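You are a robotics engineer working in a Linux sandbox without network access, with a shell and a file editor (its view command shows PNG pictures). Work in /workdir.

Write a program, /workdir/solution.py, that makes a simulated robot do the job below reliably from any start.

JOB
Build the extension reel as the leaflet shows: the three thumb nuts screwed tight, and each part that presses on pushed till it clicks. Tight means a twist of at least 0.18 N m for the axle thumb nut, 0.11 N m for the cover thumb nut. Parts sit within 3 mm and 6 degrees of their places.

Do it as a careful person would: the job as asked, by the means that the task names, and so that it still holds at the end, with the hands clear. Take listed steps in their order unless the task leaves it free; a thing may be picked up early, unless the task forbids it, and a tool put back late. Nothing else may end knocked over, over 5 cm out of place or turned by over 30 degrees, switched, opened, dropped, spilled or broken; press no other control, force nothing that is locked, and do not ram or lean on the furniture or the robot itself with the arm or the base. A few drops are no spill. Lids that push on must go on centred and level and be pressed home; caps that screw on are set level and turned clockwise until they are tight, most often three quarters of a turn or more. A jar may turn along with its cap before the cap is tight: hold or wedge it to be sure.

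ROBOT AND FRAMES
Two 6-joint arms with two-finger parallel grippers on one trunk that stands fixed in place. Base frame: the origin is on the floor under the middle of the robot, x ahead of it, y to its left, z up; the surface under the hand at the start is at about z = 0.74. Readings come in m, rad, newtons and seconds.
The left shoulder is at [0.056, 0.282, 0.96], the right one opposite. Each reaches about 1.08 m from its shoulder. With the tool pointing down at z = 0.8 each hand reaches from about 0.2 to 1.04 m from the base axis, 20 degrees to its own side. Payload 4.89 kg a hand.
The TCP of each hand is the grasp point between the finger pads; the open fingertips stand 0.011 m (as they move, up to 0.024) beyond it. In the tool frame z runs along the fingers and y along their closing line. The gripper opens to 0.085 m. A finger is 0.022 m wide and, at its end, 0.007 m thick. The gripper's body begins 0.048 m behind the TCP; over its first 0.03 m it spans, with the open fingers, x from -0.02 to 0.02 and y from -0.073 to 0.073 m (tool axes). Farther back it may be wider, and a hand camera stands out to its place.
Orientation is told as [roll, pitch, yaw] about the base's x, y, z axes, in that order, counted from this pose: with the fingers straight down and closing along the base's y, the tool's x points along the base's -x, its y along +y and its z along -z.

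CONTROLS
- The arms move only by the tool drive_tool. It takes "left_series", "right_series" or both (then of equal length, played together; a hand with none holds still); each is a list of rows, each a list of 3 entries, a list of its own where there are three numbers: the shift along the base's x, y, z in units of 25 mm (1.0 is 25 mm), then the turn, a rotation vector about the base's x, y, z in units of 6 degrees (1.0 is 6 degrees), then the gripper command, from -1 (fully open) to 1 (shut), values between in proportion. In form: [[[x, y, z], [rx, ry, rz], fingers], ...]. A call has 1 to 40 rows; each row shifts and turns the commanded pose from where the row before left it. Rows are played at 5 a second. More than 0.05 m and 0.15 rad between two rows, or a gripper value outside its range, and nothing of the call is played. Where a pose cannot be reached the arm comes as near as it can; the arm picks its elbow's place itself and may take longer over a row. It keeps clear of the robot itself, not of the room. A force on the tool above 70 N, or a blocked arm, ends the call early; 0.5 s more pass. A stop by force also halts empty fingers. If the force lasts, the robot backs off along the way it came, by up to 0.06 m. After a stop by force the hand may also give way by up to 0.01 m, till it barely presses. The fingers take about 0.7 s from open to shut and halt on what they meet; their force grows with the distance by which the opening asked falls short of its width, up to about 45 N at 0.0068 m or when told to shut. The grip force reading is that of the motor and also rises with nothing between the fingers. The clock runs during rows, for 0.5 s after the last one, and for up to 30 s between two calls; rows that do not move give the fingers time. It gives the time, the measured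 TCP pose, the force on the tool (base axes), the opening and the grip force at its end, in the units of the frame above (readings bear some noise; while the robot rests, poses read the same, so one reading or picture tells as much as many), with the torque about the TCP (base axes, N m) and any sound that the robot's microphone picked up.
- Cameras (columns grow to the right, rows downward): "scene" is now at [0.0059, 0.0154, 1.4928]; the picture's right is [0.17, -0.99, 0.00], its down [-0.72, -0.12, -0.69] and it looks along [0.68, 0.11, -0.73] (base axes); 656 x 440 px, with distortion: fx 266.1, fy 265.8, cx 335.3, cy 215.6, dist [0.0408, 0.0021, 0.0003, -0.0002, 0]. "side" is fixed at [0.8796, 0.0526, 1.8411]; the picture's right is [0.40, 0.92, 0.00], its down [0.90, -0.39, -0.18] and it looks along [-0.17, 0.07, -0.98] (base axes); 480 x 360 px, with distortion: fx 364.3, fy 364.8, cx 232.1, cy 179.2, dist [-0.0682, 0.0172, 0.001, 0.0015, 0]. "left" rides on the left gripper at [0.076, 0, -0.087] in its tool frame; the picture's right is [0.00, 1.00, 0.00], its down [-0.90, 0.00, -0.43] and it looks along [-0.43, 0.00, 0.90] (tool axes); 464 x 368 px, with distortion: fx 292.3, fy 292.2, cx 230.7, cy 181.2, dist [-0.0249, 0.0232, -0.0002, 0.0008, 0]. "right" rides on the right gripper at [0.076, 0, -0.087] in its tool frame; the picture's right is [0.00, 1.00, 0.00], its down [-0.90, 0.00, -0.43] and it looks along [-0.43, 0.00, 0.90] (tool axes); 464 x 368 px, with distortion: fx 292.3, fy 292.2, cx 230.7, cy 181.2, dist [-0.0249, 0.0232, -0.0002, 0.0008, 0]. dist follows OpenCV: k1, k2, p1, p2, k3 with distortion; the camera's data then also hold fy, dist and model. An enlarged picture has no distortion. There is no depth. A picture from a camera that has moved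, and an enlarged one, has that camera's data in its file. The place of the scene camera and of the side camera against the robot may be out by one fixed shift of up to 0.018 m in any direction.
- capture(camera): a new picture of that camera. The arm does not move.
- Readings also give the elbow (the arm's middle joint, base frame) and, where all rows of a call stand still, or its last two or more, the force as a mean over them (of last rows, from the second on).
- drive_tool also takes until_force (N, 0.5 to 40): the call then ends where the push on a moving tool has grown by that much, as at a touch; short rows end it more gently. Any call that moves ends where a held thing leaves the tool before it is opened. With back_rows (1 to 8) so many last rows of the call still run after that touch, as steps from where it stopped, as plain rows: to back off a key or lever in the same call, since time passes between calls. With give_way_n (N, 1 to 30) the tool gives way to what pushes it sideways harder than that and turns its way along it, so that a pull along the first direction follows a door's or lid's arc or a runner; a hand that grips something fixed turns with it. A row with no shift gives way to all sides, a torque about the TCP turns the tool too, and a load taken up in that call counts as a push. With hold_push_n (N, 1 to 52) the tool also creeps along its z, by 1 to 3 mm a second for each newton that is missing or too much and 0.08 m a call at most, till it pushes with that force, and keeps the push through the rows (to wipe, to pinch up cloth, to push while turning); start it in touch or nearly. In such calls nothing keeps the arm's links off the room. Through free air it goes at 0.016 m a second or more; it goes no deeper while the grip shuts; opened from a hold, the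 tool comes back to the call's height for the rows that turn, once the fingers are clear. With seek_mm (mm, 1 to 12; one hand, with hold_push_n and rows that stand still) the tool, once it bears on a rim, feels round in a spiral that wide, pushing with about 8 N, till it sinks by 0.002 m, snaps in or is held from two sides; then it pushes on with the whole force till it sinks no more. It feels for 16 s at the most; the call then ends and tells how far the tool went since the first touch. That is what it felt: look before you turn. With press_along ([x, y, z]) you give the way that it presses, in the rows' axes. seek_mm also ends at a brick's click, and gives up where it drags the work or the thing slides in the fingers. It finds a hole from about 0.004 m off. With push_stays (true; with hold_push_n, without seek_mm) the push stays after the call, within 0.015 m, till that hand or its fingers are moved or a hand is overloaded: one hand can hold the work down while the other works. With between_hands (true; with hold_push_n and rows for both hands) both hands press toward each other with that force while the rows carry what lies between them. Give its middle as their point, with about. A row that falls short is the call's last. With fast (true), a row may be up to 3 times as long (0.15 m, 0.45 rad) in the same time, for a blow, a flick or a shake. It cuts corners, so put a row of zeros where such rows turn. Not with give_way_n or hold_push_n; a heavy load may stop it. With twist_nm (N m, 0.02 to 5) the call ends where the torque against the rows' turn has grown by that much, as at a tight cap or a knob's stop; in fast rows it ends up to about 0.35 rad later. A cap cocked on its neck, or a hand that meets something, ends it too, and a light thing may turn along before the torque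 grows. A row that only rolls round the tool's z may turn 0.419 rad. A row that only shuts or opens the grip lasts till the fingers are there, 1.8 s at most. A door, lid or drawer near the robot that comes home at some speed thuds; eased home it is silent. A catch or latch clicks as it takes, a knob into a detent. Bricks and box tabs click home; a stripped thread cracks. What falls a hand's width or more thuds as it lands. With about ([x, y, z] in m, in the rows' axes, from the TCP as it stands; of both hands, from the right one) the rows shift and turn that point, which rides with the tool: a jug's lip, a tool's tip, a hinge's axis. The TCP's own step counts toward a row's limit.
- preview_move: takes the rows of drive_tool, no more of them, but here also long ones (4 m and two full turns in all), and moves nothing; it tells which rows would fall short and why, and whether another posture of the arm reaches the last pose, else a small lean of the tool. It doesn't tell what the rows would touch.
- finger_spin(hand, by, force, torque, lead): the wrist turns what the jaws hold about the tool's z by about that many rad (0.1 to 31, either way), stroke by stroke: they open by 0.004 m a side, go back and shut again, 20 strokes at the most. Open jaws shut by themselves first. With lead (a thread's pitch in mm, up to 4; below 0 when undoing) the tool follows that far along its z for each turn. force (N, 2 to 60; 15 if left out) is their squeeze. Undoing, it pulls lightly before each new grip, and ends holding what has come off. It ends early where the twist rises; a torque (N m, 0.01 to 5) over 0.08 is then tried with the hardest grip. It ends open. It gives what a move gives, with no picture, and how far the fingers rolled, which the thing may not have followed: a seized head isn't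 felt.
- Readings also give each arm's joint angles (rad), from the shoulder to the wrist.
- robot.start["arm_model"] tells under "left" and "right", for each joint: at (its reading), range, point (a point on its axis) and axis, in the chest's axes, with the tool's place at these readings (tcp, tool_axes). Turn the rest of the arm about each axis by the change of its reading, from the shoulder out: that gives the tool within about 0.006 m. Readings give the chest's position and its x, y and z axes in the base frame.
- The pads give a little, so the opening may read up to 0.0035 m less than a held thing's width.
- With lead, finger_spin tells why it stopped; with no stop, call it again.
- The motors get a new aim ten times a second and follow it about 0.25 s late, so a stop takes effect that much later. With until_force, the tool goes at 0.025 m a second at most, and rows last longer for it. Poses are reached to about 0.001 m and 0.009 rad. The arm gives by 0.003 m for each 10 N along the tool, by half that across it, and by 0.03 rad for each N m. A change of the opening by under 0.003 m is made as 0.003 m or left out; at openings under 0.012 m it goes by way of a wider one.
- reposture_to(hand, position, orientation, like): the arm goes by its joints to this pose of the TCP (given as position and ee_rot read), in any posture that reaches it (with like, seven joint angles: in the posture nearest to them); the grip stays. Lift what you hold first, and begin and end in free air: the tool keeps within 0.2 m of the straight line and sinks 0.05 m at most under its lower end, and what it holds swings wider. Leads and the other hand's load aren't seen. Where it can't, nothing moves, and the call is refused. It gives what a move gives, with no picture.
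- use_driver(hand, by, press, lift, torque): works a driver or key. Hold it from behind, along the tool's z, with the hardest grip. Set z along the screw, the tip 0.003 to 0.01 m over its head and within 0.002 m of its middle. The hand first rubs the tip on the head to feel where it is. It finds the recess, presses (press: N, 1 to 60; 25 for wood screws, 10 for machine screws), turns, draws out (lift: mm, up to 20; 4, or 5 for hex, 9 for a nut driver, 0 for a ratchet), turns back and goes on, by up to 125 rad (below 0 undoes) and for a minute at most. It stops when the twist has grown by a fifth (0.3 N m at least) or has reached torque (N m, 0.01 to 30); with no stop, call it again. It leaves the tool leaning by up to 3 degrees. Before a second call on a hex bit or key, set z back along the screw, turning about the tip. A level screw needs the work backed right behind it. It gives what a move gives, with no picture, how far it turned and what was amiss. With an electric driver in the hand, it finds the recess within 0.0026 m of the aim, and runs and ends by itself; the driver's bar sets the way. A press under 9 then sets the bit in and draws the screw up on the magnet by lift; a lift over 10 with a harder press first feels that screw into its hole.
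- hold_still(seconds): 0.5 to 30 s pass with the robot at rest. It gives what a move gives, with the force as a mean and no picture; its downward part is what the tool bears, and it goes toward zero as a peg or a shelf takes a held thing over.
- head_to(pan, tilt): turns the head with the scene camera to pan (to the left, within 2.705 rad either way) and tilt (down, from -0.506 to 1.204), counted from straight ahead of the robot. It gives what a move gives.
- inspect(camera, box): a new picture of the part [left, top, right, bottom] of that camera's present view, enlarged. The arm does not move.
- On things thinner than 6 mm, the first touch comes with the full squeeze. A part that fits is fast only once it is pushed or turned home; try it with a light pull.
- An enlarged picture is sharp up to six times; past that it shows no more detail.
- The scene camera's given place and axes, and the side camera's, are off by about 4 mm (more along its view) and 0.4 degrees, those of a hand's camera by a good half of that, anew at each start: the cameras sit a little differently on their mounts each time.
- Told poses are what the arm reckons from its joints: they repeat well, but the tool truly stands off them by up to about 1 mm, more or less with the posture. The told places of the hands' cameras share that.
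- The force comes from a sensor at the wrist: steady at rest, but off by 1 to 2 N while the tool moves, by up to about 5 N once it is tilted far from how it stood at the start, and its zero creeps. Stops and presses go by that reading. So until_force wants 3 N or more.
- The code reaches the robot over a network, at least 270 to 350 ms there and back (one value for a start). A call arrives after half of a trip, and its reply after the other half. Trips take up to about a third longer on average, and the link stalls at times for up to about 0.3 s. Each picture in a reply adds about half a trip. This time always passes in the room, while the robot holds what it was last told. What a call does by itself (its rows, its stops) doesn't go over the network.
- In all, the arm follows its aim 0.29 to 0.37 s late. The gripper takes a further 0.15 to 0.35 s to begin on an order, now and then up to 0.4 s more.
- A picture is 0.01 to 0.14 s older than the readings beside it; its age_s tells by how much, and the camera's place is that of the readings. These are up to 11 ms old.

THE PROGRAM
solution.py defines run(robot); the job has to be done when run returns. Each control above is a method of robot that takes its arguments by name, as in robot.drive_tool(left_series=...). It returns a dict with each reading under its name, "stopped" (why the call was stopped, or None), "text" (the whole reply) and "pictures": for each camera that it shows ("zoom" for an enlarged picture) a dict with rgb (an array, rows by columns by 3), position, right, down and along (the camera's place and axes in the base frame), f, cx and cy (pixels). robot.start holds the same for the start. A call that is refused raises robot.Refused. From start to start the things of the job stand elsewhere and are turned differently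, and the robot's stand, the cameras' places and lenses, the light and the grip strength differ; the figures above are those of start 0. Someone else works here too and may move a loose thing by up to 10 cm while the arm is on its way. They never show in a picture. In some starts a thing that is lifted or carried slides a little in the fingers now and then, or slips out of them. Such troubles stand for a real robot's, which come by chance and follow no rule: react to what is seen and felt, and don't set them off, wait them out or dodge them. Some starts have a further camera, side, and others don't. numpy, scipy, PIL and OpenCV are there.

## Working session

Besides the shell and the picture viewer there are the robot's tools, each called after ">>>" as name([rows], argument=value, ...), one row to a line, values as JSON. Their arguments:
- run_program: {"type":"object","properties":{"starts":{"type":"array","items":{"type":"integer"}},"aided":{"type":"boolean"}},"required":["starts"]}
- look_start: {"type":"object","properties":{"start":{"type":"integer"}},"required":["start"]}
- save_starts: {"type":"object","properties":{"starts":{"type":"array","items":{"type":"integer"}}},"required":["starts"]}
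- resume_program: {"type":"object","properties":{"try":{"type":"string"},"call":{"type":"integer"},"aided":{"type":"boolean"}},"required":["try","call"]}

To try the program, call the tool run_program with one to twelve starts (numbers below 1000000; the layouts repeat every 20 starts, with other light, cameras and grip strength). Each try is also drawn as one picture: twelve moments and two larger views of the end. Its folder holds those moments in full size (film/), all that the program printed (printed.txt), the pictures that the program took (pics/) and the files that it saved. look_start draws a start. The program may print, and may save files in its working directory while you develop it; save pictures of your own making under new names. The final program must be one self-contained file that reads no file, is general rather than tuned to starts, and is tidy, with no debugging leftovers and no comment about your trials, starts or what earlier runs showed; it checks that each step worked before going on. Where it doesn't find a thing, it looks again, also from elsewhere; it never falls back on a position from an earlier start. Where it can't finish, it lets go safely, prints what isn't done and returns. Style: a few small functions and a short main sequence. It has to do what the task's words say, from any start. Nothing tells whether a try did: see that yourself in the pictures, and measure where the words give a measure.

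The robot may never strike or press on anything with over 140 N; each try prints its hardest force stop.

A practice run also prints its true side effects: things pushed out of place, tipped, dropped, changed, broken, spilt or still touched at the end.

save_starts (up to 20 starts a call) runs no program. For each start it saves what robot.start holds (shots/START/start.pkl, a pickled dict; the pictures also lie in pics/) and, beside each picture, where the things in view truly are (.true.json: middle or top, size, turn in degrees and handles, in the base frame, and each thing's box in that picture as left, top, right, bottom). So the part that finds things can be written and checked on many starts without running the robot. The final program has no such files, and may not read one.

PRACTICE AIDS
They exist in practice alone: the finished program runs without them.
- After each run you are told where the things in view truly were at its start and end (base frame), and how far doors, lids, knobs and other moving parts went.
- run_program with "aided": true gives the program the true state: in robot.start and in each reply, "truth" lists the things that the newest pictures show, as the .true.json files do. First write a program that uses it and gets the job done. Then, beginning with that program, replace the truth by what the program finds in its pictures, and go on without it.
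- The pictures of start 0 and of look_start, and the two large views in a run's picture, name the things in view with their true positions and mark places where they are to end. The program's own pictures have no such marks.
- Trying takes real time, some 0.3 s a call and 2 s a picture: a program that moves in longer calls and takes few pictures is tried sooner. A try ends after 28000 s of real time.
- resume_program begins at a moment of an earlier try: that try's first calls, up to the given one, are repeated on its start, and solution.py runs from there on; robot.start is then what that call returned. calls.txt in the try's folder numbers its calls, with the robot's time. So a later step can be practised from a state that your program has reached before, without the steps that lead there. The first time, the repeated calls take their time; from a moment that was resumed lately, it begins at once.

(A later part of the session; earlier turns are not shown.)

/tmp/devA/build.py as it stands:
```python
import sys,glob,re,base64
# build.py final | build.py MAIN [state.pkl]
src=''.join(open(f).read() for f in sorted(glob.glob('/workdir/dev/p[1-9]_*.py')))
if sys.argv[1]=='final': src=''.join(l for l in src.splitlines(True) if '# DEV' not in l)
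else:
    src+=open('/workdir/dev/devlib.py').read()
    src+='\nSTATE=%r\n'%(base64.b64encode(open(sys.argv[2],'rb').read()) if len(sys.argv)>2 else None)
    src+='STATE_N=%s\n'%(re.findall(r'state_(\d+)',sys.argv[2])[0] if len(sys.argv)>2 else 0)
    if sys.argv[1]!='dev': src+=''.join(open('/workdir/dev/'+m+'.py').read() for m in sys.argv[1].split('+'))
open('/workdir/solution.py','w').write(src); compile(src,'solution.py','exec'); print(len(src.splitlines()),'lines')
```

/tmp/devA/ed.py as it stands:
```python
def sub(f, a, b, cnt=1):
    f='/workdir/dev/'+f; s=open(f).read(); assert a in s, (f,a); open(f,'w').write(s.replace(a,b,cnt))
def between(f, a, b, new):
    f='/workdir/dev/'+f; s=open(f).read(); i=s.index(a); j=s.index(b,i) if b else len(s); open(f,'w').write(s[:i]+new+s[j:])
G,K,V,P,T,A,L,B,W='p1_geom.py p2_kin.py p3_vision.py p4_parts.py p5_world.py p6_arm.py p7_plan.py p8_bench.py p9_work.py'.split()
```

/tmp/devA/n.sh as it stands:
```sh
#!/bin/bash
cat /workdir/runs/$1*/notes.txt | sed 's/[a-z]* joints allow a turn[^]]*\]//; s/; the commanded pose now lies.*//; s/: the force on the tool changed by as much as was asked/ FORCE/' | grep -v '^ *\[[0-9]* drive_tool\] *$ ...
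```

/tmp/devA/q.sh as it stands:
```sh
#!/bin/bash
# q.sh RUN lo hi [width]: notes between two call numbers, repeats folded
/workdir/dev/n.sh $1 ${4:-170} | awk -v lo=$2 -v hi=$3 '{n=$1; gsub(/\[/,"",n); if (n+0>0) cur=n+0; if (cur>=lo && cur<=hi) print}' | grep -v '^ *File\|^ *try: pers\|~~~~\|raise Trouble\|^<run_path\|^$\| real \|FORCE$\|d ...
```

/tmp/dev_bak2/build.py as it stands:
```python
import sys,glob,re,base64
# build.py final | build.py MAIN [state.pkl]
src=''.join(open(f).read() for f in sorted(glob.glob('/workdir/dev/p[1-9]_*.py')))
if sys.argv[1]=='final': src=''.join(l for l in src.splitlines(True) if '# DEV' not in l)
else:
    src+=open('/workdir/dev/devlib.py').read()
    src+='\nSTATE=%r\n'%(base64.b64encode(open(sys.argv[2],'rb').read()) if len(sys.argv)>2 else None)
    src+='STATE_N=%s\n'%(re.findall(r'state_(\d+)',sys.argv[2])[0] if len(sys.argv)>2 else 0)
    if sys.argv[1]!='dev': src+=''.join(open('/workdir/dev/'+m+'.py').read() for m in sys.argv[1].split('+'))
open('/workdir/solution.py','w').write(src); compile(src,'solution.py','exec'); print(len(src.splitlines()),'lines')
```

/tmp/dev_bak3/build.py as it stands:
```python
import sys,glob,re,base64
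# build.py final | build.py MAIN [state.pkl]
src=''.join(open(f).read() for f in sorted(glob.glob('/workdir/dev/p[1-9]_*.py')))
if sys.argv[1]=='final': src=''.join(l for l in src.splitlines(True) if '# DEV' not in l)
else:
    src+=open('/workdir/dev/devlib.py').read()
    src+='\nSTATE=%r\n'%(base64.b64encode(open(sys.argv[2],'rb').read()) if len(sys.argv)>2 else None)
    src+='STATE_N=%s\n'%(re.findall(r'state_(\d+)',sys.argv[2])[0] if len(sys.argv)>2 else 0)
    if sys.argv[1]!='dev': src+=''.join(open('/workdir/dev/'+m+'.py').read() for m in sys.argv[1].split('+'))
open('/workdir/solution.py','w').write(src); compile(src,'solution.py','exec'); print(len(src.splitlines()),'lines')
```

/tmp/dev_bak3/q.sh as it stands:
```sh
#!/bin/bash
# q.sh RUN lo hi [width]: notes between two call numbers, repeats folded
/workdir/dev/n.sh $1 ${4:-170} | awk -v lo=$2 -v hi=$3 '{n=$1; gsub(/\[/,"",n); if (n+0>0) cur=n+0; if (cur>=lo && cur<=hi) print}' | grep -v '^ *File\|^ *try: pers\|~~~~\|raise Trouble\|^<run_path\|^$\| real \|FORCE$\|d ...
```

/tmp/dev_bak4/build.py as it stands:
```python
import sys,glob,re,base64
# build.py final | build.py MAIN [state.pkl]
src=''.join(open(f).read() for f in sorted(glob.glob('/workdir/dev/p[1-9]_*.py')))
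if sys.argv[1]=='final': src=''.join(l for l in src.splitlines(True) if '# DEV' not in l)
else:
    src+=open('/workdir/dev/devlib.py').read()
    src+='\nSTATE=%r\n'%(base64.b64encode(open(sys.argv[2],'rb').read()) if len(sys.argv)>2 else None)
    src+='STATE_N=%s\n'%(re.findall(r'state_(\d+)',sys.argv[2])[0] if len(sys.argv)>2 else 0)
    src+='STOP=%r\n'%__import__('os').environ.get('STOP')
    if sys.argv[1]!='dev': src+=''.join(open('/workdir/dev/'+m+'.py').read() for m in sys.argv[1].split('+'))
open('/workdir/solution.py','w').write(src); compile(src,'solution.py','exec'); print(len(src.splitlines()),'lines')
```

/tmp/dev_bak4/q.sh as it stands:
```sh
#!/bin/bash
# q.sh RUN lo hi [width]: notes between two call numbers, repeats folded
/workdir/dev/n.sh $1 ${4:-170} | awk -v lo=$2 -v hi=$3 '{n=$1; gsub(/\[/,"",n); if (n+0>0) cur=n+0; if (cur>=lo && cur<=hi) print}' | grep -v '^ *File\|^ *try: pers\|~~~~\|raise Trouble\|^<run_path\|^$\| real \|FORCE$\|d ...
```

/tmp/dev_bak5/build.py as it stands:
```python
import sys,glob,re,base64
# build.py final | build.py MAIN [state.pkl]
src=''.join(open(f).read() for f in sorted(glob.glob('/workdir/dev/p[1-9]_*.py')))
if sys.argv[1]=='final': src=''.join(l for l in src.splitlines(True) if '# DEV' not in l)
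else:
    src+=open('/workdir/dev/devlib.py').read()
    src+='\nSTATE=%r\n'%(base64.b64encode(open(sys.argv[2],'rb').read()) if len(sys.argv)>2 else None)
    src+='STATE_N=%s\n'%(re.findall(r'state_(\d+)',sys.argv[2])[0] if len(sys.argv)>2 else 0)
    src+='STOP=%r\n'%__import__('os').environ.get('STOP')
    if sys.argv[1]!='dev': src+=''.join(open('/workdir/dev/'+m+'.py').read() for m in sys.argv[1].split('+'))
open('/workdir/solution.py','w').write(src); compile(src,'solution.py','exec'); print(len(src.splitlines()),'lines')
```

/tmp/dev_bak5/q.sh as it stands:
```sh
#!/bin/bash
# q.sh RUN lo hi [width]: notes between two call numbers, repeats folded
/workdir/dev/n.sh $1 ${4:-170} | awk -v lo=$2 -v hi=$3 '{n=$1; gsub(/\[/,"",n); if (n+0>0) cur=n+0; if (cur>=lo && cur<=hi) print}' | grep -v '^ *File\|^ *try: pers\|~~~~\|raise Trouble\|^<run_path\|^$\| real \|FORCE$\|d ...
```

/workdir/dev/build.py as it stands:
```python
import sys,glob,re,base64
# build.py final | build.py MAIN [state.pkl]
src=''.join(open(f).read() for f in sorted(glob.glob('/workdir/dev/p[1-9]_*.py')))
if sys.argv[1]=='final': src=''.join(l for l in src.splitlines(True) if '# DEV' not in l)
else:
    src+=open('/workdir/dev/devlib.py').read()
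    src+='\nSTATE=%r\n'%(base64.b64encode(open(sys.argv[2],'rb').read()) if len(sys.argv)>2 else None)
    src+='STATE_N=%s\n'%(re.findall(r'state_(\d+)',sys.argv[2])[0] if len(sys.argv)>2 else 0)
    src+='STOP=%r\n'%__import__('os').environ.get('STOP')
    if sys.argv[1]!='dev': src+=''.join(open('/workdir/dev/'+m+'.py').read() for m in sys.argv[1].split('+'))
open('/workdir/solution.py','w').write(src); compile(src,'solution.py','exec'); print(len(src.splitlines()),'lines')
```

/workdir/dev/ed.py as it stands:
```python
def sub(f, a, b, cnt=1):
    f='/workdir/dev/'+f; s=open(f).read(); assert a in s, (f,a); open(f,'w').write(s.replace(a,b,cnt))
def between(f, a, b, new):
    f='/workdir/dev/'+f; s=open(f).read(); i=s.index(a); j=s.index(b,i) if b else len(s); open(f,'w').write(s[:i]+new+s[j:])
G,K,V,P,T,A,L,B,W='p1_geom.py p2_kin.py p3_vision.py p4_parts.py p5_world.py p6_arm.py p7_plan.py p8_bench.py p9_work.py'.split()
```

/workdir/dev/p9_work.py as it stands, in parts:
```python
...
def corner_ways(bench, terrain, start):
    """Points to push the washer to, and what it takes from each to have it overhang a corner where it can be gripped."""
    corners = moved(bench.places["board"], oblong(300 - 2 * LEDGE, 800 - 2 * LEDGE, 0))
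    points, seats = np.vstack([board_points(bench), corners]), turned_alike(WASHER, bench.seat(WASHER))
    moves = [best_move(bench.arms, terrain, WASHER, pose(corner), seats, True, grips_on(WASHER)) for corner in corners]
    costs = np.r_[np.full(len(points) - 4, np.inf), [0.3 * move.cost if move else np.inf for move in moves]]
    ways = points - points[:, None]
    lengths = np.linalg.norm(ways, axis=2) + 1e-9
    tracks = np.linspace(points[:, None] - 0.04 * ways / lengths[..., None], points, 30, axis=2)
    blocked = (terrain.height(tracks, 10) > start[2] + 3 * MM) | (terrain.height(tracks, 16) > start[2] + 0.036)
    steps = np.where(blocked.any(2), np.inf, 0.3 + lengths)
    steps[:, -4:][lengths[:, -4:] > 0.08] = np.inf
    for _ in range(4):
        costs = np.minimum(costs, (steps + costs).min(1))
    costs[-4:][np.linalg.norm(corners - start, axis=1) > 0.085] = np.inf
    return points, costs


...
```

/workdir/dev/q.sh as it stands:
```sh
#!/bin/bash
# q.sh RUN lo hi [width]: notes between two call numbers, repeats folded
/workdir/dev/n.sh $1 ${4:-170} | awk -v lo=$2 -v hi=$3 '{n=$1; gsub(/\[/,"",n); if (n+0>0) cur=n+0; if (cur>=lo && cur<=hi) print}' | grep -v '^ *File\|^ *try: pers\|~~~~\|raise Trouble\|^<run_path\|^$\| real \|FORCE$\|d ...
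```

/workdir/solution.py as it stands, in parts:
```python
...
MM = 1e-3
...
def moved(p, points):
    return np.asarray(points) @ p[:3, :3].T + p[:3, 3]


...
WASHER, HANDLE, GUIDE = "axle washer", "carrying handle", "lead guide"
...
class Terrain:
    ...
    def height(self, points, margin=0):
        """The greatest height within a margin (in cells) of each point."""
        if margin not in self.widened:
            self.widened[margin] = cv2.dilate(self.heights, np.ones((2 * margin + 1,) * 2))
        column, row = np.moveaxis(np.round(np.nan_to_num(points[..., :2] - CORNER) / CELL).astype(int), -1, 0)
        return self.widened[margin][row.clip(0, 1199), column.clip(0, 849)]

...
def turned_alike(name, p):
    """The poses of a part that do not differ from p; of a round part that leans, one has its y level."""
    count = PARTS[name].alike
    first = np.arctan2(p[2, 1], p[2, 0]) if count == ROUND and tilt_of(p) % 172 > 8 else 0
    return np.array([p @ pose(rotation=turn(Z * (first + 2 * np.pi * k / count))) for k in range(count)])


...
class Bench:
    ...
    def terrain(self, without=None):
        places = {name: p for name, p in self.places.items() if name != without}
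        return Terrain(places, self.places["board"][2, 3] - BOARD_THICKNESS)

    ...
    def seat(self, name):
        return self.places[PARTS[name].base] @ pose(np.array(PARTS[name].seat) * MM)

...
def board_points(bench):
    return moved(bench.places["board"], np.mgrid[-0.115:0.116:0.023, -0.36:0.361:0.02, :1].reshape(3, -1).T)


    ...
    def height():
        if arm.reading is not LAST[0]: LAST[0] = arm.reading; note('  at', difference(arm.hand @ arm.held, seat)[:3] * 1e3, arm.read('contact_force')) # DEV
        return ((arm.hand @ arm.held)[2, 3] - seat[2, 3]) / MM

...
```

View /workdir/a.png

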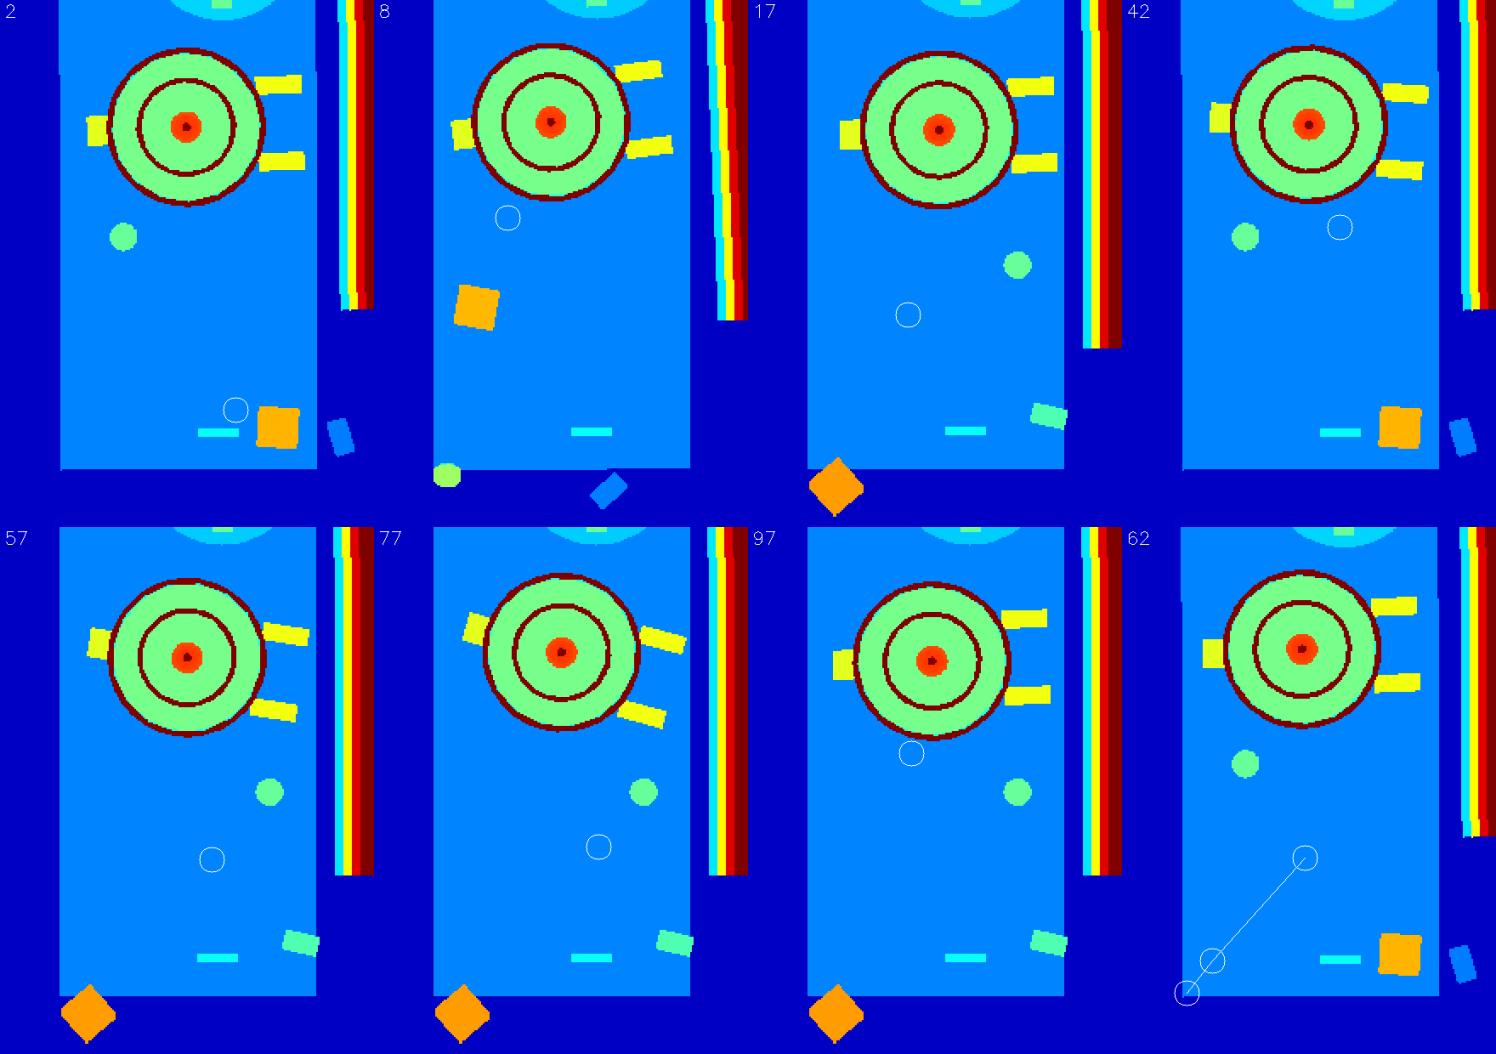

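```bash
cd /workdir/dev; export OMP_NUM_THREADS=1; python3 - <<'EOF'
from ed import *
sub(W,'''    points, seats = np.vstack([board_points(bench), corners]), turned_alike(WASHER, bench.seat(WASHER))
''','''    points = np.vstack([moved(bench.places["board"], np.mgrid[-0.138:0.14:0.023, -0.388:0.39:0.0243, :1].reshape(3, -1).T), corners])
    seats = turned_alike(WASHER, bench.seat(WASHER))
''')
sub(W,'''np.where(blocked.any(2), np.inf, 0.3 + lengths)''','''np.where(blocked.any(2) | (terrain.height(tracks[:, :, 0]) < start[2] - 3 * MM), np.inf, 0.3 + lengths)''')
EOF
time python3 mc.py 0 100 "axle washer"; STOP="fitting the axle washer" python3 build.py dev ../runs/017_start68/state_180.pkl; sed -i 's/^STATE_N=180/STATE_N=233/' ../solution.py
```

```text
axle washer 27 / 100 {'pu-pu-se': 60, 'pu-X': 27, 'pu-pu-pu-se': 12, 'pu-se': 1}
      1 pu-X ([-16.0, 31.0, 16.0], 35, 0)
      2 pu-X ([44.0, 336.0, 1.0], 339, 0)
      8 pu-X ([-65.0, 105.0, 1.0], 124, 0)
      9 pu-X ([-71.0, 98.0, 1.0], 121, 0)
      22 pu-X ([39.0, 110.0, 1.0], 117, 0)
      34 pu-X ([59.0, 97.0, 1.0], 114, 0)
      37 pu-X ([23.0, 114.0, 1.0], 116, 0)
      41 pu-X ([-66.0, 98.0, 1.0], 118, 0)
      42 pu-X ([46.0, 118.0, 1.0], 127, 0)
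      43 pu-X ([-9.0, 115.0, 1.0], 115, 0)
      45 pu-X ([23.0, 115.0, 1.0], 117, 0)
      46 pu-X ([-2.0, 124.0, 1.0], 124, 0)
      48 pu-X ([31.0, 121.0, 1.0], 125, 0)
      49 pu-X ([19.0, 123.0, 1.0], 125, 0)
      50 pu-X ([88.0, -119.0, 1.0], 148, 0)
      53 pu-X ([-2.0, -35.0, 16.0], 35, 0)
      56 pu-X ([45.0, 124.0, 1.0], 131, 0)
      60 pu-X ([-16.0, 113.0, 1.0], 114, 0)
      61 pu-X ([31.0, -18.0, 16.0], 35, 0)
      69 pu-X ([-9.0, 119.0, 1.0], 119, 0)
      70 pu-X ([-65.0, 92.0, 1.0], 113, 0)
      73 pu-X ([6.0, 34.0, 16.0], 35, 0)
      78 pu-X ([23.0, 121.0, 1.0], 123, 0)
      82 pu-X ([115.0, 8.0, 1.0], 115, 0)
      88 pu-X ([-13.0, 127.0, 1.0], 127, 0)
      97 pu-X ([-28.0, 108.0, 1.0], 112, 0)
      99 pu-X ([74.0, -129.0, 1.0], 149, 0)
1927 lines
real	1m46.453s
user	2m43.220s
sys	0m27.957s
```

>>> resume_program(try="017_start68", call=233)

```text
start 68: the program ran to its end; ended at 744 s after 79 calls; force stops 0; side effects: none; picture: runs/026_start68/film.png
truly, at the start (base frame, m): bearing bush middle [0.63, 0.269, 0.765], turned -150.0 degrees; reel drum middle [0.793, 0.15, 0.781], turned -90.0 degrees; axle washer middle [0.783, 0.287, 0.761], turned -90.0 degrees; drum cover middle [0.788, -0.295, 0.763], turned -90.0 degrees; axle thumb nut middle [0.61, 0.337, 0.754], turned -169.0 degrees; lead guide middle [0.801, 0.356, 0.746], turned 48.0 degrees; cover thumb nut middle [0.603, -0.266, 0.764], turned 102.0 degrees; cover thumb nut middle [0.861, -0.492, 0.75], turned -179.0 degrees; thermal cutout middle [0.676, -0.501, 0.748], turned -47.0 degrees; reset button middle [0.888, -0.41, 0.758], turned 105.0 degrees; socket module middle [0.645, 0.14, 0.766], turned -170.0 degrees; crank grip middle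 [0.717, -0.502, 0.75], turned -162.0 degrees; carrying handle middle [0.616, -0.362, 0.762], turned -141.0 degrees; reel shell middle [0.753, -0.07, 0.778], turned -90.0 degrees; reel parts board middle [0.748, -0.07, 0.755], turned -90.0 degrees
truly, at the end (base frame, m): bearing bush middle [0.743, -0.07, 0.774], turned -167.0 degrees; reel drum middle [0.743, -0.07, 0.793], turned -89.0 degrees; axle washer middle [0.743, -0.069, 0.789], turned 167.0 degrees; drum cover middle [0.788, -0.295, 0.763], turned -90.0 degrees; axle thumb nut middle [0.61, 0.337, 0.754], turned -169.0 degrees; lead guide middle [0.801, 0.356, 0.746], turned 48.0 degrees; cover thumb nut middle [0.603, -0.266, 0.764], turned 102.0 degrees; cover thumb nut middle [0.861, -0.492, 0.75], turned -179.0 degrees; thermal cutout middle [0.676, -0.501, 0.748], turned -47.0 degrees; reset button middle [0.888, -0.41, 0.758], turned 105.0 degrees; socket module middle [0.645, 0.14, 0.766], turned -170.0 degrees; crank grip middle [0.717, -0.502, 0.75], turned -162.0 degrees; carrying handle middle [0.616, -0.362, 0.762], turned -141.0 degrees
Stopped, as asked to stop. Not done: fitting the axle thumb nut, fitting the carrying handle, fitting the lead guide, tu
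```

```bash
cd /workdir/dev; ./q.sh 026_start68 0 600 220 | head -90
```

```text
240 565s follow shell [-0.14 -0.31 0.17] 0.34 (0.70 213.55)
244 575s measure axle washer left [ 0.74 12.48 8.78] tilt 63.84 (0.47 131.96)
244 575s TROUBLE the axle washer is not where it was
256 600s identify axle washer [0.78 0.24 0.75] tilt 0.00 (0.91 168.43) True 0.98
260 611s corner [-0.52 1.57 0.03] (0.89 437.08)
264 620s measure axle washer left [ 0.04 -0.05 0.32] tilt 0.00 (0.93 501.84)
264 620s PUSH axle washer left [753.18 225.3 775.87] [108.96 78.25 -0. ] -144.32
271 647s pushed [0.2 0.86 0.03] [-0.5 0.3 0.5]
276 660s corner [-0.42 0.21 -0.26] (0.56 197.02)
280 668s measure axle washer left [-0.82 -1.85 0.07] tilt 0.00 (0.94 511.56)
280 668s PUSH axle washer left [864.09 300.23 775.95] [ 8.52 7.88 -0. ] -137.25
284 680s pushed [-0.7 -0.03 -0.45] [-0.3 -0.1 0.7]
289 691s follow shell [0.17 0.02 0.1 ] -0.20 (0.72 225.67)
293 702s measure axle washer left [-0.91 -1.29 -0.36] tilt 0.00 (0.95 594.22)
293 702s PLAN axle washer left seat seat 2.64 lean 0.00 pick 0.00 tips [ 7.5 0. -1.5]
295 707s pregrasp [0.12 0.34 0. ] (0.92 362.55)
298 714s grip axle washer 31.00 31.90 50.2 [-0.2 0.2 0.3]
301 722s hold [-0.4 -0.56 -0.24] [-0.04 0.07 -0.02] (0.86 285.25) 31.90
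303 727s at [0.11 0.26 0.52] [-0.1 0.7 0.3]
305 730s KEPT axle washer in
311 738s follow shell [ 0.02 0.07 -0.48] -0.12 (0.77 589.71)
311 738s fitted axle washer [ 0.1 0.41 -0.31] tilt 2.88 (0.88 578.97) True
311 738s standing axle washer [0.1 0.41 0.21] [ 2.77 0.72 -0.58]
311 738s FAILED asked to stop
```

```bash
cd /workdir/dev; export OMP_NUM_THREADS=1; time python3 mc.py 0 260 2>&1 | cut -c1-200
```

```text
bearing bush 0 / 20 {'se': 4, 'la-st-se': 5, 'st-se': 11}
reel drum 0 / 20 {'se': 20}
axle washer 10 / 20 {'pu-pu-se': 9, 'pu-X': 10, 'pu-pu-pu-se': 1}
      41 pu-X ([-66.0, 98.0, 1.0], 118, 0)
      42 pu-X ([46.0, 118.0, 1.0], 127, 0)
      43 pu-X ([-9.0, 115.0, 1.0], 115, 0)
      45 pu-X ([23.0, 115.0, 1.0], 117, 0)
      46 pu-X ([-2.0, 124.0, 1.0], 124, 0)
      48 pu-X ([31.0, 121.0, 1.0], 125, 0)
      49 pu-X ([19.0, 123.0, 1.0], 125, 0)
      50 pu-X ([88.0, -119.0, 1.0], 148, 0)
      53 pu-X ([-2.0, -35.0, 16.0], 35, 0)
      56 pu-X ([45.0, 124.0, 1.0], 131, 0)
axle thumb nut 4 / 20 {'pu-X': 4, 'se': 6, 'la-st-se': 5, 'st-se': 5}
      60 pu-X ([24.0, -25.0, 22.0], 35, 180)
      61 pu-X ([32.0, -14.0, 30.0], 34, 90)
      70 pu-X ([-29.0, 23.0, 30.0], 38, 90)
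      78 pu-X ([10.0, 33.0, 30.0], 35, 90)
carrying handle 1 / 20 {'ha': 5, 'la-ha': 13, 'pu-la-ha': 1, 'pu-pu-X': 1}
      96 pu-pu-X ([76.0, -100.0, 10.0], 126, 90)
lead guide 0 / 20 {'st-se': 8, 'se': 5, 'la-st-se': 7}
drum cover 0 / 20 {'se': 19, 'st-se': 1}
cover thumb nut 1 0 / 20 {'la-st-se': 11, 'se': 3, 'st-se': 6}
cover thumb nut 2 0 / 20 {'la-st-se': 14, 'st-se': 6}
thermal cutout 0 / 20 {'la-st-se': 7, 'st-se': 8, 'se': 5}
reset button 4 / 20 {'la-st-se': 6, 'pu-X': 3, 'se': 5, 'st-se': 4, 'pu-pu-X': 1, 'la-la-st-se': 1}
      201 pu-X ([12.0, -102.0, 7.0], 103, 90)
      202 pu-X ([44.0, -15.0, 65.0], 47, 0)
      212 pu-X ([-18.0, 38.0, 65.0], 42, 0)
      214 pu-pu-X ([23.0, 49.0, 65.0], 54, 90)
crank grip 0 / 20 {'la-st-se': 7, 'se': 4, 'st-se': 9}
socket module 0 / 20 {'la-st-se': 7, 'st-se': 10, 'se': 3}
real	5m10.172s
user	9m19.581s
sys	0m10.064s
```

```bash
cd /workdir/dev; export OMP_NUM_THREADS=1; time timeout 570 python3 dry.py real 0 6 2>&1 | cut -c1-400
```

```text
0: 794 calls 19 plans 55s TROUBLE the fingers met something on their way to the drum cover
1: 691 calls 18 plans 45s 
2: 678 calls 16 plans 39s 
3: 672 calls 16 plans 42s 
4: 732 calls 20 plans 50s 
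5: 661 calls 17 plans 43s 
real	2m19.644s
user	4m15.451s
sys	0m2.149s
```

```bash
cd /workdir/dev; export OMP_NUM_THREADS=1; python3 build.py dev
```

```text
1927 lines
```

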